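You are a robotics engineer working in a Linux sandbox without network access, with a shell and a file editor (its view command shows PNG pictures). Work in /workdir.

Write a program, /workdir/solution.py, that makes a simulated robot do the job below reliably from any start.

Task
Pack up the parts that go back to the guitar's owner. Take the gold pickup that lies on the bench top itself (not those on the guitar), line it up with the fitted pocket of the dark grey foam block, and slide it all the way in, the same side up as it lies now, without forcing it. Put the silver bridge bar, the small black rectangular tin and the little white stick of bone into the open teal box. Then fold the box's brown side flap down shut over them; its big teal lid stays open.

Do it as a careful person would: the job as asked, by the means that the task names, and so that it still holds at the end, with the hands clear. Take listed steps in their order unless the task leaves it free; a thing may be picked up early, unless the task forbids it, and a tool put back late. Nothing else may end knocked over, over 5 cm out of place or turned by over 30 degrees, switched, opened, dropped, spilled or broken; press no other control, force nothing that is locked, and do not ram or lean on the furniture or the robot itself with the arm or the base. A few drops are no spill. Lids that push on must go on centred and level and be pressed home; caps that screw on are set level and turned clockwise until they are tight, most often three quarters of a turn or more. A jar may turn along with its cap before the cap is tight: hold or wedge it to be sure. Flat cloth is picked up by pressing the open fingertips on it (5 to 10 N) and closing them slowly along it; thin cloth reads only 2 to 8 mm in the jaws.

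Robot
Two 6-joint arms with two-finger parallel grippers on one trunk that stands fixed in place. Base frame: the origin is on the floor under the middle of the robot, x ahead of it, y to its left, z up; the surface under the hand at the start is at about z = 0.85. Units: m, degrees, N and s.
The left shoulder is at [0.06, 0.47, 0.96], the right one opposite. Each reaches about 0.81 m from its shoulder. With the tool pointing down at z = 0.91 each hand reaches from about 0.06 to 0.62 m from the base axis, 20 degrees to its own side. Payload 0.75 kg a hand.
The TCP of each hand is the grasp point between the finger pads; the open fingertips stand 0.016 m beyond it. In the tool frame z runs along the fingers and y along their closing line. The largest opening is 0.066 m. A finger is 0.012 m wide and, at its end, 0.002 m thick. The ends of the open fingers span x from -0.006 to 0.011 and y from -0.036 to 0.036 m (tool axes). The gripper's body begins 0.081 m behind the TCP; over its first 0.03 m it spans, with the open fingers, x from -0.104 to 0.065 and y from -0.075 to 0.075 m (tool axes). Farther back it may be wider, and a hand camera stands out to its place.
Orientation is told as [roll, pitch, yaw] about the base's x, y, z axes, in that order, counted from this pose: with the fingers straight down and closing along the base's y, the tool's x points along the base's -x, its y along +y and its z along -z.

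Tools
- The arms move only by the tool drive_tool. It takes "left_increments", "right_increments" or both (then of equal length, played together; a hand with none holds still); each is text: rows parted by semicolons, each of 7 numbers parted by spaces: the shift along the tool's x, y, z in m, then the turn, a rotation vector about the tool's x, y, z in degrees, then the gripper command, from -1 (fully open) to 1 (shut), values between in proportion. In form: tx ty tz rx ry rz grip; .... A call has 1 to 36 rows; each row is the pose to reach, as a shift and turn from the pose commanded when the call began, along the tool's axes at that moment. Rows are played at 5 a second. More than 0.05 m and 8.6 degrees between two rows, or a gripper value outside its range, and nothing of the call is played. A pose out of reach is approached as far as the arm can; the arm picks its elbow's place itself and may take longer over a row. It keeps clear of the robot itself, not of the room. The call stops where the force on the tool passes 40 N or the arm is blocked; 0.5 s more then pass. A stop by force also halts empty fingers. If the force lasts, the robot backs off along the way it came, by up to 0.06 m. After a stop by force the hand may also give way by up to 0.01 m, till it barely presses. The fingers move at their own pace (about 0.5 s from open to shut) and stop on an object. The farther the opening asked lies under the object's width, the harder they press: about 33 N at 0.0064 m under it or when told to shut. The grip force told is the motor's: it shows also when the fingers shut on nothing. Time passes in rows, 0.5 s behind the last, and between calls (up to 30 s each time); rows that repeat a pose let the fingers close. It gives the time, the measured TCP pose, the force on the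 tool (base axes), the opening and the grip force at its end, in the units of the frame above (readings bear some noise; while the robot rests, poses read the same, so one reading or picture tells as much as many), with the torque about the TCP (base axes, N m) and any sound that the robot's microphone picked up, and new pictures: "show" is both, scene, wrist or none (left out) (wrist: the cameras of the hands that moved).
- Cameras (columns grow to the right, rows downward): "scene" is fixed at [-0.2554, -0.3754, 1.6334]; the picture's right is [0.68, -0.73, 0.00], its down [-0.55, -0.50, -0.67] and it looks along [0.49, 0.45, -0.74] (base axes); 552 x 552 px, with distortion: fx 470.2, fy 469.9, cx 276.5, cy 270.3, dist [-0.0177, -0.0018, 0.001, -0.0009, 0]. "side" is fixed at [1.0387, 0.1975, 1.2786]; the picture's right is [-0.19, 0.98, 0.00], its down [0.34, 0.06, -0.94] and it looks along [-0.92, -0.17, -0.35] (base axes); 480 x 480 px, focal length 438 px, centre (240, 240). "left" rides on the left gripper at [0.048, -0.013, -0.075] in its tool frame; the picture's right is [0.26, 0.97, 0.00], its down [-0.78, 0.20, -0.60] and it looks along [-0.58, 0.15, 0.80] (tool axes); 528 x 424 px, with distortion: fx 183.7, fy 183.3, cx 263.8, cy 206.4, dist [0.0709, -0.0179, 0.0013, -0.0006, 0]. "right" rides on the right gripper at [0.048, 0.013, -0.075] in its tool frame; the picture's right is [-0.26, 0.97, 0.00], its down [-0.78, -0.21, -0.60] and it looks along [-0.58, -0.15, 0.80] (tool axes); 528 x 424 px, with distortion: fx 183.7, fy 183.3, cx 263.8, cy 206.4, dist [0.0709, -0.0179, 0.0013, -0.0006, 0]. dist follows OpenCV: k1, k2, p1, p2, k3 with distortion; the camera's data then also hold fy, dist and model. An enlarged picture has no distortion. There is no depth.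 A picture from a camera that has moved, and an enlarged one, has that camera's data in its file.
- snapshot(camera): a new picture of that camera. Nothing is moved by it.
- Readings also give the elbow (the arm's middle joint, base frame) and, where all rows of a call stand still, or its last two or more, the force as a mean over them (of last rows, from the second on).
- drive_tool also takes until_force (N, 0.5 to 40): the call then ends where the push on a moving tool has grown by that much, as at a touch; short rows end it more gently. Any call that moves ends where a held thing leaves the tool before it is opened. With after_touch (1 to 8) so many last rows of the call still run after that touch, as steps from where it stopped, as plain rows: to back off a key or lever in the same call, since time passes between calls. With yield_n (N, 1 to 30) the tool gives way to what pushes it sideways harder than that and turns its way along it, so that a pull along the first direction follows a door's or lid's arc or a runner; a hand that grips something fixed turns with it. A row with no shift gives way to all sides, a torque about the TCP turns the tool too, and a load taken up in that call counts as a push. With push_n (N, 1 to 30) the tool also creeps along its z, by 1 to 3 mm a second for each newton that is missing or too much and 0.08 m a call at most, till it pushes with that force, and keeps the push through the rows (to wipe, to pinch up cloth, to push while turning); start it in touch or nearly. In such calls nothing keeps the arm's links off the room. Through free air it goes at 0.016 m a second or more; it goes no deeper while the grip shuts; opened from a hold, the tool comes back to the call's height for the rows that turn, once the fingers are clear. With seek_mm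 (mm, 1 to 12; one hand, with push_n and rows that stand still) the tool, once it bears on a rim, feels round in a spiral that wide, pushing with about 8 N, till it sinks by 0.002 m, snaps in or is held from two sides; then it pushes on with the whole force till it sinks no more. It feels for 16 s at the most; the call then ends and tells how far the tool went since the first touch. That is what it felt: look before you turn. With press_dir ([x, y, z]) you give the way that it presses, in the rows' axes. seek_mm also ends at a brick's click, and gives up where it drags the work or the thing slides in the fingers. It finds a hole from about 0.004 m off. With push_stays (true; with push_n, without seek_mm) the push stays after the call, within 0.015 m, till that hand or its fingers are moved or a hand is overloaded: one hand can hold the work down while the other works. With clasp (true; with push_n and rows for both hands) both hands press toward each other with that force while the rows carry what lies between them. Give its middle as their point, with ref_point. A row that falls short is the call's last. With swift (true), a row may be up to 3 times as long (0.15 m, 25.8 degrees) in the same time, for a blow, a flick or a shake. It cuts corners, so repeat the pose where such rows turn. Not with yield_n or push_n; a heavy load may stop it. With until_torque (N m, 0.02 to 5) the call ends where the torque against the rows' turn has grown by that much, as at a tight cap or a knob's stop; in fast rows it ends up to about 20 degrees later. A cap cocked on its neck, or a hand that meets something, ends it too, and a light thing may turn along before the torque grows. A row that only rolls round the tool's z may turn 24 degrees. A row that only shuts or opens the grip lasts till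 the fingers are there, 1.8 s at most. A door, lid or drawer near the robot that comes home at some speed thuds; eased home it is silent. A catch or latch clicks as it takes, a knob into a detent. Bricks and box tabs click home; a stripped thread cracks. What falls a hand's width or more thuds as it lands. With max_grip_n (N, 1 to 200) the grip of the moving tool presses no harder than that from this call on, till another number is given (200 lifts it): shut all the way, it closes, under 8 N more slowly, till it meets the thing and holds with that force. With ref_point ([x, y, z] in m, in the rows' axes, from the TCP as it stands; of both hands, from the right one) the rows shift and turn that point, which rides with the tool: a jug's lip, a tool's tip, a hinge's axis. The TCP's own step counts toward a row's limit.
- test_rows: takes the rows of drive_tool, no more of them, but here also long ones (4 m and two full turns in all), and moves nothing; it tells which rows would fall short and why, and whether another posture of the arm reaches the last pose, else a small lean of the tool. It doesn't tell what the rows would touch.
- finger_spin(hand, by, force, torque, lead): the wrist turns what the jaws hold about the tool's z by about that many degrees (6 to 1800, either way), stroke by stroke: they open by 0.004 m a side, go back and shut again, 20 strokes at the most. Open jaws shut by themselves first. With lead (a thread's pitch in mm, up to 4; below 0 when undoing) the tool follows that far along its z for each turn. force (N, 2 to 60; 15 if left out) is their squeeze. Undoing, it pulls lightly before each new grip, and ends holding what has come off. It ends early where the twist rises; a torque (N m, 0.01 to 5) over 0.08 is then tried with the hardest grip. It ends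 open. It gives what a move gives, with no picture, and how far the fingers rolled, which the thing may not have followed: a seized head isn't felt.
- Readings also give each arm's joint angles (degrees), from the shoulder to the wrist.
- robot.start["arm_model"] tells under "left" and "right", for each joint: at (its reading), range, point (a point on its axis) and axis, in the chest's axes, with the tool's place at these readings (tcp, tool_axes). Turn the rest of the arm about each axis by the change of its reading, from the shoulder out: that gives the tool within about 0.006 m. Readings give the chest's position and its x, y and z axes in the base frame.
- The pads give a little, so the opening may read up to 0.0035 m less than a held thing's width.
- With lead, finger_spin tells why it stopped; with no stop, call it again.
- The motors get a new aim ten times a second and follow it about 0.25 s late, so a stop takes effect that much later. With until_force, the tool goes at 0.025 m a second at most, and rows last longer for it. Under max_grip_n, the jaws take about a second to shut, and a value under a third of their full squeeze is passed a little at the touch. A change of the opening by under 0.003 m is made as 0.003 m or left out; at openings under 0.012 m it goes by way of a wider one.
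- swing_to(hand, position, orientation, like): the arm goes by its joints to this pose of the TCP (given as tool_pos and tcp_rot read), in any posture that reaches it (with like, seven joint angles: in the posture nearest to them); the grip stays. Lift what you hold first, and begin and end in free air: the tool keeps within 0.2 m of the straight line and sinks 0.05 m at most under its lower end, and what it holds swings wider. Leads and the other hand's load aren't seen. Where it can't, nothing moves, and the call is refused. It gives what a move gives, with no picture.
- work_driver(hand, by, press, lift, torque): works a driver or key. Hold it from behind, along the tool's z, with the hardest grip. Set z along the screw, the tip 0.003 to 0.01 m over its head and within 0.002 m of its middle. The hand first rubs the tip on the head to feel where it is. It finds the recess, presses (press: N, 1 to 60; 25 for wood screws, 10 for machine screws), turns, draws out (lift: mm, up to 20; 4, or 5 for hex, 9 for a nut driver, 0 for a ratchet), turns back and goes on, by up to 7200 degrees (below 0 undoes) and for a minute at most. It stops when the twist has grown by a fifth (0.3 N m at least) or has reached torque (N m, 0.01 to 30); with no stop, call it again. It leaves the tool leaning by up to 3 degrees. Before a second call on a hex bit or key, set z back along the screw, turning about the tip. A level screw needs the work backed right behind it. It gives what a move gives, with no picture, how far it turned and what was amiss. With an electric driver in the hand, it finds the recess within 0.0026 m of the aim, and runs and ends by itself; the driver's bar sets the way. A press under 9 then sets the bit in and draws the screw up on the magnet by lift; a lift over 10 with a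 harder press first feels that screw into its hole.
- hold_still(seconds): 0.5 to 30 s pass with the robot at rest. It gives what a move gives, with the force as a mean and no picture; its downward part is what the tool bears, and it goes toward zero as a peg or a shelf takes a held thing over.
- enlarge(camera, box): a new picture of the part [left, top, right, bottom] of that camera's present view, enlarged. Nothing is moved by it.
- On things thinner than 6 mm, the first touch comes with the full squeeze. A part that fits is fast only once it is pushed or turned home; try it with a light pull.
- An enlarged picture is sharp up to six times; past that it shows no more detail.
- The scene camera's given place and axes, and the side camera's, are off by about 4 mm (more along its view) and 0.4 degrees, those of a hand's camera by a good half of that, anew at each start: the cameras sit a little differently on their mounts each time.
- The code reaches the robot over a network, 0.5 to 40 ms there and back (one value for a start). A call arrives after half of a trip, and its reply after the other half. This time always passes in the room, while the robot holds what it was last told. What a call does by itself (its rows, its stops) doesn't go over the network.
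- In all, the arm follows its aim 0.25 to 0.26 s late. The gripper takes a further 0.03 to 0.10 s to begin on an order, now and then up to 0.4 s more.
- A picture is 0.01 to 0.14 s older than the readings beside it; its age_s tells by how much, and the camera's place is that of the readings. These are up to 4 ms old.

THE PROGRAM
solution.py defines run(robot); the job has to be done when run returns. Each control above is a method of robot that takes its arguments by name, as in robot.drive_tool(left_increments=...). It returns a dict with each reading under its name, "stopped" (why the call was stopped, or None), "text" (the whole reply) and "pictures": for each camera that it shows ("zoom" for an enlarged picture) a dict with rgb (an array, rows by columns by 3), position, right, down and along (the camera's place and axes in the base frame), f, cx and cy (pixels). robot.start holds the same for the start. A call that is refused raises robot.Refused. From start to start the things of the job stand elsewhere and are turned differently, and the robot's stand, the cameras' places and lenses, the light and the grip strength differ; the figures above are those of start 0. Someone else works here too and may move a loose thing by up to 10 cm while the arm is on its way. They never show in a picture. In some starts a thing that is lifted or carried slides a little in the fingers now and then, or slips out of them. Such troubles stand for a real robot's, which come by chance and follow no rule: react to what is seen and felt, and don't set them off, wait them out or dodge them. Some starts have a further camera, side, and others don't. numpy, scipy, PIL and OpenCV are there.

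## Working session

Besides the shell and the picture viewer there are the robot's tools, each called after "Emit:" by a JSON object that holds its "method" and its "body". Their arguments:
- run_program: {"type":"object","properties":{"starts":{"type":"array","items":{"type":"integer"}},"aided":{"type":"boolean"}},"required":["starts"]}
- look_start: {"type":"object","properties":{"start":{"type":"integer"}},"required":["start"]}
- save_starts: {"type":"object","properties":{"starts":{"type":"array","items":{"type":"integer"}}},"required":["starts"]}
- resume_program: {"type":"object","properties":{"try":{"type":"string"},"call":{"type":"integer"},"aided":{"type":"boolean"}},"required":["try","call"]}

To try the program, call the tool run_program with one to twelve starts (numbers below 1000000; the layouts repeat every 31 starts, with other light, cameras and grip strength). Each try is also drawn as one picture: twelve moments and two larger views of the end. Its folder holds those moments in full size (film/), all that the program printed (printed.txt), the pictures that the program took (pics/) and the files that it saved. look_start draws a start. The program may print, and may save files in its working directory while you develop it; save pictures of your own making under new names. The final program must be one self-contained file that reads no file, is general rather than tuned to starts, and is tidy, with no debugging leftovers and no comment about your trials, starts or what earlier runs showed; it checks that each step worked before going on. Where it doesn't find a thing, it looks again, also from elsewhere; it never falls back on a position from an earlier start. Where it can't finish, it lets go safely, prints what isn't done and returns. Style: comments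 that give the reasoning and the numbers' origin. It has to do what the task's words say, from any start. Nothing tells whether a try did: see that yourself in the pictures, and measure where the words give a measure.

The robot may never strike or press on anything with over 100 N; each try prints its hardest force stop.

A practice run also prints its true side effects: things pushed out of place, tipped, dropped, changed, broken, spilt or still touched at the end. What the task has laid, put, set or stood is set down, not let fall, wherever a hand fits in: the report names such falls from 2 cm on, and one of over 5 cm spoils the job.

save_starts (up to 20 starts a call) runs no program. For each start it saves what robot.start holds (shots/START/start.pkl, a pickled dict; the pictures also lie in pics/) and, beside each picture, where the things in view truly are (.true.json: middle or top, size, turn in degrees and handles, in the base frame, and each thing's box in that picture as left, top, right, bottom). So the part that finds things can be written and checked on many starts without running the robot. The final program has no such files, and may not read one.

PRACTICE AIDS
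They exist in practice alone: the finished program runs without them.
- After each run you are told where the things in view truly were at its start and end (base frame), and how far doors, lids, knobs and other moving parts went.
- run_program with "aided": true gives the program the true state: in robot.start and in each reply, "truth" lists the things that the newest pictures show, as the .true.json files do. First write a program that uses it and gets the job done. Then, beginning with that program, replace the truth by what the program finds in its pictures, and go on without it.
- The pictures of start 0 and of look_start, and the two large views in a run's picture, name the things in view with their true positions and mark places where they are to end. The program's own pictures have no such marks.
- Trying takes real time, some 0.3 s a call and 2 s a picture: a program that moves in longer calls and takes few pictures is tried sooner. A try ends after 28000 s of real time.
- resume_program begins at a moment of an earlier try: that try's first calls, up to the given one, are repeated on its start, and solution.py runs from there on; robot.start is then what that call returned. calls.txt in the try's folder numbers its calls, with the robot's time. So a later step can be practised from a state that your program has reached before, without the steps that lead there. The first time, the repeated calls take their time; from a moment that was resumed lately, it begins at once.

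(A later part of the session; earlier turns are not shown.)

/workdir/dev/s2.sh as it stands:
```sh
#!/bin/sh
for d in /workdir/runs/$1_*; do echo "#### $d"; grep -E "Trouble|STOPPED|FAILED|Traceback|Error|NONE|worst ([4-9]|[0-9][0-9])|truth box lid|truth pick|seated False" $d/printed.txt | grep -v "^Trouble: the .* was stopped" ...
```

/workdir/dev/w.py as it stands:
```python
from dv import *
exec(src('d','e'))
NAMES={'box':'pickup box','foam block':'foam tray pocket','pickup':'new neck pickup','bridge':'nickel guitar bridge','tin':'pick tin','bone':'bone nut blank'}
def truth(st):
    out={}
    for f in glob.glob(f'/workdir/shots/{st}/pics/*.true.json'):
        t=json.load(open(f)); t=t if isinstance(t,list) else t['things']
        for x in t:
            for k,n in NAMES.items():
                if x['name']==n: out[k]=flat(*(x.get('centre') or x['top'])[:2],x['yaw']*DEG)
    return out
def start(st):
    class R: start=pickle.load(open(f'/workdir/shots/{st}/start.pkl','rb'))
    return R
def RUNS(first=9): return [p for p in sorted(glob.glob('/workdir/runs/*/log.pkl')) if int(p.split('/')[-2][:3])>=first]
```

Emit:
{"method": "run_program", "body": {"starts": [108,124,125,126,127,128,129,130,131,132], "aided": true}}

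```text
start 108: the program ran to its end; ended at 316 s after 173 calls; force stops 0; side effects: none; picture: runs/033_start108/film.png
truly, at the start (base frame, m): new neck pickup middle [0.298, 0.31, 0.865], turned -74.0 degrees; foam tray pocket top [0.384, 0.157, 0.854], turned 66.0 degrees; nickel guitar bridge middle [0.344, -0.308, 0.857], turned -141.0 degrees; pickup box top [0.311, -0.153, 0.853], turned -144.0 degrees; pick tin middle [0.427, -0.367, 0.854], turned -163.0 degrees; bone nut blank middle [0.389, -0.443, 0.854], turned -148.0 degrees; box flap middle [0.377, -0.104, 0.932], turned to 126.0 degrees (shut 0.0, open 170.0); felt polishing block middle [0.525, 0.465, 0.864], turned -114.0 degrees; felt oil dauber middle [0.51, 0.38, 0.877], turned -55.0 degrees; box lid middle [0.371, -0.236, 0.974], turned to 118.2 degrees (shut 0.0, open 175.0); oil pad tin middle [0.53, 0.56, 0.856], turned -90.0 degrees; meter key middle [0.642, 0.458, 0.875], slid to -0.0 (shut 0.0, open 0.002); gauss meter middle [0.674, 0.465, 0.863], turned -78.0 degrees; gold control knob middle [0.535, 0.23, 0.857], turned -90.0 degrees; pickup box middle [0.311, -0.153, 0.878], turned -144.0 degrees; pick tin lid middle [0.427, -0.366, 0.86], turned to -0.0 degrees (shut 0.0, open 120.0)
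truly, at the end (base frame, m): new neck pickup middle [0.381, 0.165, 0.869], turned -114.0 degrees; foam tray pocket top [0.381, 0.164, 0.854], turned 66.0 degrees; nickel guitar bridge middle [0.343, -0.134, 0.86], turned 130.0 degrees; pickup box top [0.311, -0.153, 0.853], turned -144.0 degrees; pick tin middle [0.32, -0.172, 0.857], turned -144.0 degrees; bone nut blank middle [0.289, -0.145, 0.857], turned -144.0 degrees; box flap middle [0.338, -0.132, 0.907], turned to -0.0 degrees (shut 0.0, open 170.0); box lid middle [0.371, -0.235, 0.974], turned to 118.3 degrees (shut 0.0, open 175.0); soldering block middle [0.52, -0.535, 0.859], turned -90.0 degrees; felt oil dauber middle [0.51, 0.38, 0.877], turned -55.0 degrees; felt polishing block middle [0.525, 0.465, 0.864], turned -114.0 degrees; guitar pick middle [0.496, -0.371, 0.851], turned 40.0 degrees; oil pad tin middle [0.53, 0.56, 0.856], turned -90.0 degrees; guitar pick middle [0.496, -0.3, 0.851], turned -80.0 degrees; pick tin lid middle [0.32, -0.172, 0.863], turned to -0.0 degrees (shut 0.0, open 120.0); pickup box middle [0.311, -0.153, 0.878], turned -144.0 degrees
truly, parts that move: box flap turns from 0 (shut) to 170 (open) degrees: 126 at the start, -0 to 126 on the way, -0 at the end; box lid turns from 0 (shut) to 175 (open) degrees: 118.2 at the start, 118.2 to 118.3 on the way, 118.3 at the end; meter key slides from 0 (shut) to 2 (open) mm: -0 at the start, -0 to -0 on the way, -0 at the end; pick tin lid turns from 0 (shut) to 120 (open) degrees: -0 at the start, -0 to -0 on the way, -0 at the end; scale key slides from 0 (shut) to 2 (open) mm: -0 at the start, -0 to -0 on the way, -0 at the end; neck tone pot shaft turns from 0 (shut) to 300 (open) degrees: 95 at the start, 95 to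 95 on the way, 95 at the end; vibrato arm turns from 0 (shut) to 130 (open) degrees: 0 at the start, 0 to 0 on the way, 0 at the end; vibrato rocker turns from -2 (shut) to 12 (open) degrees: -0 at the start, -0 to -0 on the way, -0 at the end

start 124: the program ran to its end; ended at 336 s after 192 calls; force stops 0; side effects: none; picture: runs/033_start124/film.png
truly, at the start (base frame, m): new neck pickup middle [0.253, 0.374, 0.865], turned 49.0 degrees; foam tray pocket top [0.384, 0.226, 0.854], turned -59.0 degrees; nickel guitar bridge middle [0.252, -0.301, 0.857], turned -176.0 degrees; pickup box top [0.289, -0.027, 0.853], turned 157.0 degrees; pick tin middle [0.375, -0.262, 0.854], turned -57.0 degrees; bone nut blank middle [0.41, -0.191, 0.854], turned 82.0 degrees; box flap middle [0.365, -0.059, 0.932], turned to 126.0 degrees (shut 0.0, open 170.0); pick tin lid middle [0.374, -0.262, 0.86], turned to -0.0 degrees (shut 0.0, open 120.0); pickup box middle [0.289, -0.027, 0.878], turned 157.0 degrees; box lid middle [0.248, -0.121, 0.974], turned to 118.2 degrees (shut 0.0, open 175.0); guitar pick middle [0.496, -0.25, 0.851], turned -80.0 degrees; guitar pick middle [0.496, -0.321, 0.851], turned 40.0 degrees; foam tray middle [0.387, 0.229, 0.862], turned -59.0 degrees; alcohol pad dish middle [0.615, -0.29, 0.858], turned -90.0 degrees; guitar pick middle [0.592, -0.379, 0.853], turned 110.0 degrees; gold control knob middle [0.498, 0.172, 0.857], turned -90.0 degrees
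truly, at the end (base frame, m): new neck pickup middle [0.385, 0.236, 0.869], turned 121.0 degrees; foam tray pocket top [0.385, 0.236, 0.854], turned -59.0 degrees; nickel guitar bridge middle [0.295, -0.001, 0.86], turned -21.0 degrees; pickup box top [0.288, -0.026, 0.853], turned 157.0 degrees; pick tin middle [0.305, -0.046, 0.857], turned 67.0 degrees; bone nut blank middle [0.263, -0.036, 0.857], turned -113.0 degrees; box flap middle [0.32, -0.039, 0.907], turned to -0.0 degrees (shut 0.0, open 170.0); felt oil dauber middle [0.51, 0.43, 0.877], turned -55.0 degrees; soldering block middle [0.52, -0.485, 0.859], turned -90.0 degrees; felt polishing block middle [0.525, 0.515, 0.864], turned -114.0 degrees; foam tray middle [0.387, 0.238, 0.862], turned -59.0 degrees; guitar pick middle [0.496, -0.321, 0.851], turned 40.0 degrees; box lid middle [0.248, -0.12, 0.974], turned to 118.3 degrees (shut 0.0, open 175.0); oil pad tin middle [0.53, 0.61, 0.856], turned -90.0 degrees; brass wool tip cleaner middle [0.55, -0.67, 0.863], turned -90.0 degrees; guitar pick middle [0.496, -0.25, 0.851], turned -80.0 degrees
truly, parts that move: box flap turns from 0 (shut) to 170 (open) degrees: 126 at the start, -0 to 126 on the way, -0 at the end; pick tin lid turns from 0 (shut) to 120 (open) degrees: -0 at the start, -0 to -0 on the way, -0 at the end; box lid turns from 0 (shut) to 175 (open) degrees: 118.2 at the start, 118.2 to 118.3 on the way, 118.3 at the end; neck tone pot shaft turns from 0 (shut) to 300 (open) degrees: 95 at the start, 95 to 95 on the way, 95 at the end; vibrato arm turns from 0 (shut) to 130 (open) degrees: 0 at the start, 0 to 0 on the way, 0 at the end

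start 125: the program ran to its end; ended at 349 s after 194 calls; force stops 0; side effects: none; picture: runs/033_start125/film.png
truly, at the start (base frame, m): new neck pickup middle [0.298, 0.399, 0.865], turned 63.0 degrees; foam tray pocket top [0.338, 0.171, 0.854], turned -145.0 degrees; nickel guitar bridge middle [0.262, -0.156, 0.857], turned 96.0 degrees; pickup box top [0.391, -0.04, 0.853], turned -12.0 degrees; pick tin middle [0.402, -0.279, 0.854], turned -133.0 degrees; bone nut blank middle [0.342, -0.334, 0.854], turned -139.0 degrees; box flap middle [0.31, -0.023, 0.932], turned to 126.0 degrees (shut 0.0, open 170.0); box lid middle [0.413, 0.061, 0.974], turned to 118.2 degrees (shut 0.0, open 175.0); foam tray middle [0.341, 0.169, 0.862], turned -145.0 degrees; pickup box middle [0.391, -0.04, 0.878], turned -12.0 degrees; gold control knob middle [0.498, 0.172, 0.857], turned -90.0 degrees; pick tin lid middle [0.402, -0.279, 0.86], turned to -0.0 degrees (shut 0.0, open 120.0); gold control knob middle [0.502, -0.065, 0.857], turned -90.0 degrees; gold control knob middle [0.52, 0.21, 0.857], turned -90.0 degrees; guitar pick middle [0.496, -0.25, 0.851], turned -80.0 degrees; gold control knob middle [0.535, 0.28, 0.857], turned -90.0 degrees
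truly, at the end (base frame, m): new neck pickup middle [0.339, 0.179, 0.869], turned -145.0 degrees; foam tray pocket top [0.339, 0.179, 0.854], turned -145.0 degrees; nickel guitar bridge middle [0.404, -0.005, 0.86], turned 167.0 degrees; pick tin middle [0.41, -0.056, 0.857], turned -103.0 degrees; bone nut blank middle [0.369, -0.047, 0.857], turned -104.0 degrees; box flap middle [0.358, -0.034, 0.907], turned to -0.0 degrees (shut 0.0, open 170.0); felt oil dauber middle [0.51, 0.43, 0.877], turned -55.0 degrees; soldering block middle [0.52, -0.485, 0.859], turned -90.0 degrees; guitar pick middle [0.496, -0.321, 0.851], turned 40.0 degrees; foam tray middle [0.342, 0.176, 0.862], turned -145.0 degrees; brass wool tip cleaner middle [0.55, -0.67, 0.863], turned -90.0 degrees; gold control knob middle [0.535, 0.28, 0.857], turned -90.0 degrees; guitar pick middle [0.496, -0.25, 0.851], turned -80.0 degrees; guitar pick middle [0.592, -0.379, 0.853], turned 110.0 degrees
truly, parts that move: box flap turns from 0 (shut) to 170 (open) degrees: 126 at the start, -0 to 126 on the way, -0 at the end; box lid turns from 0 (shut) to 175 (open) degrees: 118.2 at the start, 118.2 to 118.4 on the way, 118.4 at the end; pick tin lid turns from 0 (shut) to 120 (open) degrees: -0 at the start, -0 to -0 on the way, -0 at the end; neck tone pot shaft turns from 0 (shut) to 300 (open) degrees: 95 at the start, 95 to 95 on the way, 95 at the end; vibrato arm turns from 0 (shut) to 130 (open) degrees: 0 at the start, 0 to 0 on the way, 0 at the end

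start 126: the program ran to its end; ended at 292 s after 169 calls; force stops 0; side effects: none; picture: runs/033_start126/film.png
truly, at the start (base frame, m): new neck pickup middle [0.313, 0.28, 0.865], turned -53.0 degrees; foam tray pocket top [0.348, 0.118, 0.854], turned -127.0 degrees; nickel guitar bridge middle [0.334, -0.249, 0.857], turned -88.0 degrees; pickup box top [0.341, -0.05, 0.853], turned 90.0 degrees; pick tin middle [0.489, -0.204, 0.854], turned -25.0 degrees; bone nut blank middle [0.345, -0.325, 0.854], turned 21.0 degrees; box flap middle [0.342, -0.133, 0.932], turned to 126.0 degrees (shut 0.0, open 170.0); box lid middle [0.239, -0.051, 0.974], turned to 118.2 degrees (shut 0.0, open 175.0); pickup box middle [0.341, -0.05, 0.878], turned 90.0 degrees; foam tray middle [0.351, 0.117, 0.862], turned -127.0 degrees; pick tin lid middle [0.489, -0.205, 0.86], turned to -0.0 degrees (shut 0.0, open 120.0); gold control knob middle [0.552, -0.065, 0.857], turned -90.0 degrees; gold control knob middle [0.548, 0.172, 0.857], turned -90.0 degrees; guitar pick middle [0.546, -0.25, 0.851], turned -80.0 degrees; gold control knob middle [0.57, 0.21, 0.857], turned -90.0 degrees; guitar pick middle [0.546, -0.321, 0.851], turned 40.0 degrees
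truly, at the end (base frame, m): new neck pickup middle [0.339, 0.117, 0.869], turned -127.0 degrees; foam tray pocket top [0.34, 0.117, 0.854], turned -127.0 degrees; nickel guitar bridge middle [0.347, -0.024, 0.86], turned 0.0 degrees; pickup box top [0.342, -0.049, 0.853], turned 90.0 degrees; pick tin middle [0.36, -0.072, 0.857], turned 90.0 degrees; bone nut blank middle [0.323, -0.064, 0.857], turned 92.0 degrees; box flap middle [0.343, -0.084, 0.907], turned to -0.0 degrees (shut 0.0, open 170.0); felt oil dauber middle [0.56, 0.43, 0.877], turned -55.0 degrees; soldering block middle [0.57, -0.485, 0.859], turned -90.0 degrees; felt polishing block middle [0.575, 0.515, 0.864], turned -114.0 degrees; guitar pick middle [0.546, -0.321, 0.851], turned 40.0 degrees; oil pad tin middle [0.58, 0.61, 0.856], turned -90.0 degrees
truly, parts that move: box flap turns from 0 (shut) to 170 (open) degrees: 126 at the start, -0 to 126 on the way, -0 at the end; box lid turns from 0 (shut) to 175 (open) degrees: 118.2 at the start, 118.2 to 118.4 on the way, 118.4 at the end; pick tin lid turns from 0 (shut) to 120 (open) degrees: -0 at the start, -0 to -0 on the way, -0 at the end; neck tone pot shaft turns from 0 (shut) to 300 (open) degrees: 95 at the start, 95 to 95 on the way, 95 at the end; vibrato arm turns from 0 (shut) to 130 (open) degrees: 0 at the start, 0 to 0 on the way, 0 at the end

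start 127: the program ran to its end; ended at 297 s after 166 calls; force stops 0; side effects: none; picture: runs/033_start127/film.png
truly, at the start (base frame, m): new neck pickup middle [0.256, 0.257, 0.865], turned 105.0 degrees; foam tray pocket top [0.266, 0.091, 0.854], turned -20.0 degrees; nickel guitar bridge middle [0.302, -0.191, 0.857], turned 62.0 degrees; pickup box top [0.417, -0.07, 0.853], turned -90.0 degrees; pick tin middle [0.44, -0.278, 0.854], turned 76.0 degrees; bone nut blank middle [0.392, -0.338, 0.854], turned 97.0 degrees; box flap middle [0.416, 0.013, 0.932], turned to 126.0 degrees (shut 0.0, open 170.0); foam tray middle [0.266, 0.095, 0.862], turned -20.0 degrees; pick tin lid middle [0.441, -0.278, 0.86], turned to -0.0 degrees (shut 0.0, open 120.0); box lid middle [0.519, -0.07, 0.974], turned to 118.2 degrees (shut 0.0, open 175.0); pickup box middle [0.417, -0.07, 0.878], turned -90.0 degrees; guitar pick middle [0.496, -0.25, 0.851], turned -80.0 degrees; guitar pick middle [0.496, -0.321, 0.851], turned 40.0 degrees; gold control knob middle [0.502, -0.065, 0.857], turned -90.0 degrees; gold control knob middle [0.498, 0.172, 0.857], turned -90.0 degrees; gold control knob middle [0.52, 0.21, 0.857], turned -90.0 degrees
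truly, at the end (base frame, m): new neck pickup middle [0.262, 0.099, 0.869], turned 160.0 degrees; foam tray pocket top [0.263, 0.098, 0.854], turned -19.0 degrees; nickel guitar bridge middle [0.411, -0.044, 0.86], turned -180.0 degrees; pickup box top [0.414, -0.073, 0.853], turned -90.0 degrees; pick tin middle [0.434, -0.093, 0.857], turned -90.0 degrees; bone nut blank middle [0.387, -0.082, 0.857], turned 91.0 degrees; box flap middle [0.414, -0.038, 0.907], turned to -0.0 degrees (shut 0.0, open 170.0); soldering block middle [0.52, -0.485, 0.859], turned -90.0 degrees; guitar pick middle [0.496, -0.321, 0.851], turned 40.0 degrees; brass wool tip cleaner middle [0.55, -0.67, 0.863], turned -90.0 degrees; gold control knob middle [0.535, 0.28, 0.857], turned -90.0 degrees; guitar pick middle [0.496, -0.25, 0.851], turned -80.0 degrees; guitar pick middle [0.592, -0.379, 0.853], turned 110.0 degrees
truly, parts that move: box flap turns from 0 (shut) to 170 (open) degrees: 126 at the start, -0 to 126 on the way, -0 at the end; pick tin lid turns from 0 (shut) to 120 (open) degrees: -0 at the start, -0 to -0 on the way, -0 at the end; box lid turns from 0 (shut) to 175 (open) degrees: 118.2 at the start, 118.2 to 118.3 on the way, 118.3 at the end; neck tone pot shaft turns from 0 (shut) to 300 (open) degrees: 95 at the start, 95 to 95 on the way, 95 at the end; vibrato arm turns from 0 (shut) to 130 (open) degrees: 0 at the start, 0 to 0 on the way, 0 at the end

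start 128: the program ran to its end; ended at 325 s after 189 calls; force stops 0; side effects: none; picture: runs/033_start128/film.png
truly, at the start (base frame, m): new neck pickup middle [0.248, 0.404, 0.865], turned 49.0 degrees; foam tray pocket top [0.288, 0.283, 0.854], turned -86.0 degrees; nickel guitar bridge middle [0.287, -0.323, 0.857], turned -124.0 degrees; pickup box top [0.37, 0.044, 0.853], turned 43.0 degrees; pick tin middle [0.409, -0.212, 0.854], turned -113.0 degrees; bone nut blank middle [0.397, -0.266, 0.854], turned -157.0 degrees; box flap middle [0.31, -0.013, 0.932], turned to 126.0 degrees (shut 0.0, open 170.0); box lid middle [0.3, 0.119, 0.974], turned to 118.2 degrees (shut 0.0, open 175.0); pickup box middle [0.37, 0.044, 0.878], turned 43.0 degrees; pick tin lid middle [0.408, -0.212, 0.86], turned to -0.0 degrees (shut 0.0, open 120.0); foam tray middle [0.292, 0.284, 0.862], turned -86.0 degrees; gold control knob middle [0.502, -0.015, 0.857], turned -90.0 degrees; guitar pick middle [0.496, -0.2, 0.851], turned -80.0 degrees; gold control knob middle [0.498, 0.222, 0.857], turned -90.0 degrees; guitar pick middle [0.496, -0.271, 0.851], turned 40.0 degrees; gold control knob middle [0.52, 0.26, 0.857], turned -90.0 degrees
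truly, at the end (base frame, m): new neck pickup middle [0.294, 0.276, 0.869], turned -86.0 degrees; foam tray pocket top [0.294, 0.276, 0.854], turned -86.0 degrees; nickel guitar bridge middle [0.402, 0.069, 0.86], turned 133.0 degrees; pickup box top [0.373, 0.047, 0.853], turned 43.0 degrees; pick tin middle [0.389, 0.035, 0.857], turned -135.0 degrees; bone nut blank middle [0.362, 0.065, 0.857], turned -139.0 degrees; box flap middle [0.348, 0.023, 0.907], turned to -0.0 degrees (shut 0.0, open 170.0); foam tray middle [0.298, 0.278, 0.862], turned -86.0 degrees; felt oil dauber middle [0.51, 0.48, 0.877], turned -55.0 degrees; soldering block middle [0.52, -0.435, 0.859], turned -90.0 degrees; felt polishing block middle [0.525, 0.565, 0.864], turned -114.0 degrees; box lid middle [0.302, 0.122, 0.973], turned to 118.7 degrees (shut 0.0, open 175.0); brass wool tip cleaner middle [0.55, -0.62, 0.863], turned -90.0 degrees; guitar pick middle [0.496, -0.271, 0.851], turned 40.0 degrees; oil pad tin middle [0.53, 0.66, 0.856], turned -90.0 degrees; gold control knob middle [0.535, 0.33, 0.857], turned -90.0 degrees
truly, parts that move: box flap turns from 0 (shut) to 170 (open) degrees: 126 at the start, -0 to 126 on the way, -0 at the end; box lid turns from 0 (shut) to 175 (open) degrees: 118.2 at the start, 118.2 to 118.7 on the way, 118.7 at the end; pick tin lid turns from 0 (shut) to 120 (open) degrees: -0 at the start, -0 to 0.4 on the way, -0 at the end; neck tone pot shaft turns from 0 (shut) to 300 (open) degrees: 95 at the start, 95 to 95 on the way, 95 at the end; vibrato arm turns from 0 (shut) to 130 (open) degrees: 0 at the start, 0 to 0 on the way, 0 at the end

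start 129: the program ran to its end; ended at 330 s after 198 calls; force stops 0; side effects: none; picture: runs/033_start129/film.png
truly, at the start (base frame, m): new neck pickup middle [0.398, 0.344, 0.865], turned -67.0 degrees; foam tray pocket top [0.308, 0.194, 0.854], turned -59.0 degrees; nickel guitar bridge middle [0.338, -0.24, 0.857], turned 96.0 degrees; pickup box top [0.319, -0.092, 0.853], turned 68.0 degrees; pick tin middle [0.388, -0.218, 0.854], turned 31.0 degrees; bone nut blank middle [0.42, -0.329, 0.854], turned 35.0 degrees; box flap middle [0.288, -0.169, 0.932], turned to 126.0 degrees (shut 0.0, open 170.0); box lid middle [0.224, -0.054, 0.974], turned to 118.2 degrees (shut 0.0, open 175.0); pickup box middle [0.319, -0.092, 0.878], turned 68.0 degrees; foam tray middle [0.311, 0.197, 0.862], turned -59.0 degrees; gold control knob middle [0.502, -0.065, 0.857], turned -90.0 degrees; pick tin lid middle [0.388, -0.219, 0.86], turned to -0.0 degrees (shut 0.0, open 120.0); gold control knob middle [0.498, 0.172, 0.857], turned -90.0 degrees; gold control knob middle [0.52, 0.21, 0.857], turned -90.0 degrees; guitar pick middle [0.496, -0.25, 0.851], turned -80.0 degrees; guitar pick middle [0.496, -0.321, 0.851], turned 40.0 degrees
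truly, at the end (base frame, m): new neck pickup middle [0.31, 0.204, 0.869], turned -59.0 degrees; foam tray pocket top [0.31, 0.204, 0.854], turned -58.0 degrees; nickel guitar bridge middle [0.326, -0.066, 0.86], turned 160.0 degrees; pickup box top [0.32, -0.09, 0.853], turned 68.0 degrees; pick tin middle [0.33, -0.119, 0.857], turned 66.0 degrees; bone nut blank middle [0.298, -0.096, 0.857], turned 70.0 degrees; box flap middle [0.308, -0.122, 0.907], turned to -0.0 degrees (shut 0.0, open 170.0); felt oil dauber middle [0.51, 0.43, 0.877], turned -55.0 degrees; felt polishing block middle [0.525, 0.515, 0.864], turned -114.0 degrees; soldering block middle [0.52, -0.485, 0.859], turned -90.0 degrees; foam tray middle [0.312, 0.207, 0.862], turned -58.0 degrees; guitar pick middle [0.496, -0.321, 0.851], turned 40.0 degrees; oil pad tin middle [0.53, 0.61, 0.856], turned -90.0 degrees; brass wool tip cleaner middle [0.55, -0.67, 0.863], turned -90.0 degrees; guitar pick middle [0.496, -0.25, 0.851], turned -80.0 degrees; gold control knob middle [0.535, 0.28, 0.857], turned -90.0 degrees
truly, parts that move: box flap turns from 0 (shut) to 170 (open) degrees: 126 at the start, -0 to 126 on the way, -0 at the end; box lid turns from 0 (shut) to 175 (open) degrees: 118.2 at the start, 118.2 to 118.3 on the way, 118.3 at the end; pick tin lid turns from 0 (shut) to 120 (open) degrees: -0 at the start, -0 to 5.4 on the way, 4.5 at the end; neck tone pot shaft turns from 0 (shut) to 300 (open) degrees: 95 at the start, 95 to 95 on the way, 95 at the end

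start 130: the program ran to its end; ended at 324 s after 182 calls; force stops 1, the hardest at 40 N; side effects: none; picture: runs/033_start130/film.png
truly, at the start (base frame, m): new neck pickup middle [0.443, 0.421, 0.865], turned -21.0 degrees; foam tray pocket top [0.393, 0.163, 0.854], turned -100.0 degrees; nickel guitar bridge middle [0.308, -0.183, 0.857], turned -168.0 degrees; pickup box top [0.443, -0.05, 0.853], turned -3.0 degrees; pick tin middle [0.46, -0.26, 0.854], turned 97.0 degrees; bone nut blank middle [0.517, -0.306, 0.854], turned -23.0 degrees; box flap middle [0.36, -0.047, 0.932], turned to 126.0 degrees (shut 0.0, open 170.0); box lid middle [0.448, 0.052, 0.974], turned to 118.2 degrees (shut 0.0, open 175.0); foam tray middle [0.397, 0.164, 0.862], turned -100.0 degrees; pickup box middle [0.443, -0.05, 0.878], turned -3.0 degrees; pick tin lid middle [0.461, -0.26, 0.86], turned to -0.0 degrees (shut 0.0, open 120.0); gold control knob middle [0.552, -0.015, 0.857], turned -90.0 degrees; gold control knob middle [0.548, 0.222, 0.857], turned -90.0 degrees; guitar pick middle [0.546, -0.2, 0.851], turned -80.0 degrees; gold control knob middle [0.57, 0.26, 0.857], turned -90.0 degrees; guitar pick middle [0.546, -0.271, 0.851], turned 40.0 degrees
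truly, at the end (base frame, m): new neck pickup middle [0.4, 0.168, 0.869], turned 81.0 degrees; foam tray pocket top [0.4, 0.168, 0.854], turned -99.0 degrees; nickel guitar bridge middle [0.447, -0.012, 0.86], turned -3.0 degrees; pickup box top [0.44, -0.049, 0.853], turned -3.0 degrees; pick tin middle [0.458, -0.06, 0.857], turned -92.0 degrees; bone nut blank middle [0.412, -0.059, 0.857], turned -93.0 degrees; box flap middle [0.406, -0.048, 0.907], turned to -0.0 degrees (shut 0.0, open 170.0); felt oil dauber middle [0.56, 0.48, 0.877], turned -55.0 degrees; soldering block middle [0.57, -0.435, 0.859], turned -90.0 degrees; felt polishing block middle [0.575, 0.565, 0.864], turned -114.0 degrees; foam tray middle [0.404, 0.168, 0.862], turned -99.0 degrees; brass wool tip cleaner middle [0.6, -0.62, 0.863], turned -90.0 degrees; oil pad tin middle [0.58, 0.66, 0.856], turned -90.0 degrees; gold control knob middle [0.585, 0.33, 0.857], turned -90.0 degrees
truly, parts that move: box flap turns from 0 (shut) to 170 (open) degrees: 126 at the start, -0 to 126 on the way, -0 at the end; box lid turns from 0 (shut) to 175 (open) degrees: 118.2 at the start, 118.2 to 118.4 on the way, 118.4 at the end; pick tin lid turns from 0 (shut) to 120 (open) degrees: -0 at the start, -0 to 0.5 on the way, 0.1 at the end; neck tone pot shaft turns from 0 (shut) to 300 (open) degrees: 95 at the start, 95 to 95 on the way, 95 at the end; meter key slides from 0 (shut) to 2 (open) mm: -0 at the start, -0 to -0 on the way, -0 at the end; vibrato arm turns from 0 (shut) to 130 (open) degrees: 0 at the start, 0 to 0 on the way, 0 at the end

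start 131: the program ran to its end; ended at 319 s after 181 calls; force stops 0; side effects: none; picture: runs/033_start131/film.png
truly, at the start (base frame, m): new neck pickup middle [0.405, 0.253, 0.865], turned 32.0 degrees; foam tray pocket top [0.41, 0.122, 0.854], turned 156.0 degrees; nickel guitar bridge middle [0.423, -0.329, 0.857], turned 44.0 degrees; pickup box top [0.413, -0.082, 0.853], turned 64.0 degrees; pick tin middle [0.44, -0.212, 0.854], turned -13.0 degrees; bone nut blank middle [0.506, -0.445, 0.854], turned 15.0 degrees; box flap middle [0.377, -0.157, 0.932], turned to 126.0 degrees (shut 0.0, open 170.0); box lid middle [0.321, -0.037, 0.974], turned to 118.2 degrees (shut 0.0, open 175.0); pickup box middle [0.413, -0.082, 0.878], turned 64.0 degrees; foam tray middle [0.41, 0.118, 0.862], turned 156.0 degrees; pick tin lid middle [0.44, -0.213, 0.86], turned to -0.0 degrees (shut 0.0, open 120.0); gold control knob middle [0.548, 0.122, 0.857], turned -90.0 degrees; gold control knob middle [0.552, -0.115, 0.857], turned -90.0 degrees; gold control knob middle [0.57, 0.16, 0.857], turned -90.0 degrees; guitar pick middle [0.546, -0.3, 0.851], turned -80.0 degrees; guitar pick middle [0.546, -0.371, 0.851], turned 40.0 degrees
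truly, at the end (base frame, m): new neck pickup middle [0.407, 0.13, 0.869], turned 157.0 degrees; foam tray pocket top [0.407, 0.129, 0.854], turned 157.0 degrees; nickel guitar bridge middle [0.433, -0.053, 0.86], turned -26.0 degrees; pickup box top [0.417, -0.074, 0.853], turned 64.0 degrees; pick tin middle [0.432, -0.107, 0.857], turned -110.0 degrees; bone nut blank middle [0.401, -0.081, 0.857], turned 66.0 degrees; box flap middle [0.402, -0.106, 0.907], turned to -0.0 degrees (shut 0.0, open 170.0); felt oil dauber middle [0.56, 0.38, 0.877], turned -55.0 degrees; felt polishing block middle [0.575, 0.465, 0.864], turned -114.0 degrees; soldering block middle [0.57, -0.535, 0.859], turned -90.0 degrees; guitar pick middle [0.546, -0.371, 0.851], turned 40.0 degrees; oil pad tin middle [0.58, 0.56, 0.856], turned -90.0 degrees; guitar pick middle [0.546, -0.3, 0.851], turned -80.0 degrees
truly, parts that move: box flap turns from 0 (shut) to 170 (open) degrees: 126 at the start, -0 to 126 on the way, -0 at the end; box lid turns from 0 (shut) to 175 (open) degrees: 118.2 at the start, 118.2 to 118.7 on the way, 118.7 at the end; pick tin lid turns from 0 (shut) to 120 (open) degrees: -0 at the start, -0 to -0 on the way, -0 at the end; neck tone pot shaft turns from 0 (shut) to 300 (open) degrees: 95 at the start, 95 to 95 on the way, 95 at the end; vibrato arm turns from 0 (shut) to 130 (open) degrees: 0 at the start, 0 to 0 on the way, 0 at the end

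start 132: the program ran to its end; ended at 335 s after 188 calls; force stops 0; side effects: none; picture: runs/033_start132/film.png
truly, at the start (base frame, m): new neck pickup middle [0.287, 0.367, 0.865], turned 84.0 degrees; foam tray pocket top [0.326, 0.236, 0.854], turned -9.0 degrees; nickel guitar bridge middle [0.423, -0.272, 0.857], turned -86.0 degrees; pickup box top [0.371, -0.01, 0.853], turned -121.0 degrees; pick tin middle [0.498, -0.36, 0.854], turned -86.0 degrees; bone nut blank middle [0.467, -0.193, 0.854], turned 35.0 degrees; box flap middle [0.412, 0.061, 0.932], turned to 126.0 degrees (shut 0.0, open 170.0); box lid middle [0.459, -0.063, 0.974], turned to 118.2 degrees (shut 0.0, open 175.0); pickup box middle [0.371, -0.01, 0.878], turned -121.0 degrees; foam tray middle [0.326, 0.24, 0.862], turned -9.0 degrees; gold control knob middle [0.548, 0.172, 0.857], turned -90.0 degrees; gold control knob middle [0.552, -0.065, 0.857], turned -90.0 degrees; guitar pick middle [0.546, -0.25, 0.851], turned -80.0 degrees; gold control knob middle [0.57, 0.21, 0.857], turned -90.0 degrees; pick tin lid middle [0.497, -0.36, 0.86], turned to -0.0 degrees (shut 0.0, open 120.0); guitar pick middle [0.546, -0.321, 0.851], turned 40.0 degrees
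truly, at the end (base frame, m): new neck pickup middle [0.318, 0.232, 0.869], turned -9.0 degrees; foam tray pocket top [0.318, 0.232, 0.854], turned -9.0 degrees; nickel guitar bridge middle [0.381, 0.016, 0.86], turned 149.0 degrees; pick tin middle [0.389, -0.036, 0.857], turned -120.0 degrees; bone nut blank middle [0.354, -0.015, 0.857], turned 59.0 degrees; box flap middle [0.387, 0.019, 0.907], turned to -0.0 degrees (shut 0.0, open 170.0); foam tray middle [0.318, 0.236, 0.862], turned -9.0 degrees; felt oil dauber middle [0.56, 0.43, 0.877], turned -55.0 degrees; felt polishing block middle [0.575, 0.515, 0.864], turned -114.0 degrees; soldering block middle [0.57, -0.485, 0.859], turned -90.0 degrees; oil pad tin middle [0.58, 0.61, 0.856], turned -90.0 degrees; guitar pick middle [0.546, -0.321, 0.851], turned 40.0 degrees
truly, parts that move: box flap turns from 0 (shut) to 170 (open) degrees: 126 at the start, -0 to 126 on the way, -0 at the end; box lid turns from 0 (shut) to 175 (open) degrees: 118.2 at the start, 118.2 to 118.3 on the way, 118.3 at the end; pick tin lid turns from 0 (shut) to 120 (open) degrees: -0 at the start, -0 to -0 on the way, -0 at the end; neck tone pot shaft turns from 0 (shut) to 300 (open) degrees: 95 at the start, 95 to 95 on the way, 95 at the end; vibrato arm turns from 0 (shut) to 130 (open) degrees: 0 at the start, 0 to 0 on the way, 0 at the end
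```

```bash
cd /workdir && dev/s2.sh 033 110 8 | grep -v "sweep" ; grep -B7 -A5 "truth pick tin lid" runs/033_start129/printed.txt | cut -c1-150; echo; grep -B7 -A3 "truth pick tin lid" runs/022_start105/printed.txt | cut -c1-150; OMP_NUM_THREADS=1 python3 dev/z2.py 033
```

```text
#### /workdir/runs/033_start108
  [14] t49 l spot pickup NONE
#### /workdir/runs/033_start124
  [42] t170 r spot bridge NONE
Trouble: the bridge is not where it was.
  [43] t173 r spot bridge NONE
  [44] t176 r spot bridge NONE
#### /workdir/runs/033_start125
  [32] t134 r spot bridge NONE
  [33] t134 r spot bridge NONE
  [34] t137 r spot bridge NONE
  [42] t170 r spot bone NONE
  [43] t170 r spot bone NONE
  [44] t172 r spot bone NONE
  [46] t180 r spot bone NONE
#### /workdir/runs/033_start126
#### /workdir/runs/033_start127
  [14] t54 l spot pickup NONE
  [49] t214 r spot box NONE
#### /workdir/runs/033_start128
  calib [ 0.1  0.   0.2 -3.4  0.8  2.9 -0.4  0.6] worst 5.0
  [48] t212 r spot tin NONE
Trouble: the tin is not where it was.
  [49] t216 r spot tin NONE
  [50] t218 r spot tin NONE
  [55] t244 r spot box NONE
#### /workdir/runs/033_start129
   STOPPED stopped in row 7 (left hand): the held thing left the tool; the commanded pose is now the measured 
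  [21] seated False 0.68 h 13.8 ([0.85, 0.879], 0)
   STOPPED stopped in row 7 (right hand): the held thing left the tool; the commanded pose is now the measured
  [48] t195 r spot bridge NONE
Trouble: the bridge is not where it was.
   truth pick tin lid 5.4
#### /workdir/runs/033_start130
  calib [ 0.1 -1.6  1.3  0.8 -2.   5.   1.  -0.8] worst 4.0
  calib [ 0.  -1.   0.8  1.1 -2.2  4.5  0.4 -1. ] worst 6.1
  calib [-0.  -1.   0.3  1.6 -1.7  3.5  0.8  1.7] worst 5.7
  [45] t194 r spot box NONE
   STOPPED stopped in row 19 (right hand): the force on the tool passed its limit at 40 N (the readings are fr
#### /workdir/runs/033_start131
#### /workdir/runs/033_start132
  [62] t303 l spot box NONE
== pack ['tin'] t 237.6 cpu 34
  [56] t241 r spot tin 0.80 d[0.1 0.8 0.9] err [ 3.8 -2.7  0.9] yaw 0.3
  [57] t244 r spot tin 1.00 d[-0.7 -0.6 -0.2] err [ 3.1 -3.3 -0.2] yaw 0.2
  [58] t247 r spot tin 1.00 d[-0.3  0.1  0.1] err [ 2.8 -3.2  0.1] yaw 0.3
  touch miss [-0.3 -0.1 -0.3] F [5.3, 2.2, 8.1]
  grip 30.0
   truth moved tin [-60.  98.] yaw 35 [0.921, 0.936] 12
   truth pick tin lid 5.4
  [59] t258 r spot box 0.74 d[-1.   0.4 -0.4] err [ 2.1 -3.5  1.5] yaw 0.9
  touch miss [-0.4  0.7 -0.2] F [2.5, 3.0, 5.4]
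  [60] t268 r spot tin 1.00 d[ 1.5 -0.7 -1.4] err [ 5.2 -2.1  1.6] yaw 0.5
== pack ['bone'] t 267.6 cpu 36
  [61] t272 r spot bone 0.91 d[ 0.7  0.7 -1. ] err [ 3.2 -2.6 -1. ] yaw 0.2

== pack ['tin'] t 216.4 cpu 37
  [48] t226 r spot tin 0.94 d[-0.6 -0.6  1.8] err [ 4.6 -4.8  1.8] yaw -0.6
  [49] t234 r spot tin 1.00 d[1.3 0.1 2.1] err [ 6.  -4.8  2.1] yaw -0.7
  [50] t236 r spot tin 1.00 d[-0.2 -0.6  2.3] err [ 5.7 -5.4  2.3] yaw -0.9
  touch miss [-0.5 -0.6 -1.7] F [-1.4, 1.3, 12.2]
  grip 30.6
   truth moved tin [-33. 147.] yaw -28 [0.92, 0.944] 17
   truth pick tin lid 13.2
  [51] t265 r spot box 0.90 d[1.  3.  0.4] err [10.  -7.9  2. ] yaw -1.1
  touch miss [-0.   0.2 -0.6] F [1.7, 3.6, 6.5]
  [52] t275 r spot tin 0.89 d[ 0.1  4.2 -0.4] err [ 8.2 -4.5  2.6] yaw -0.6
```

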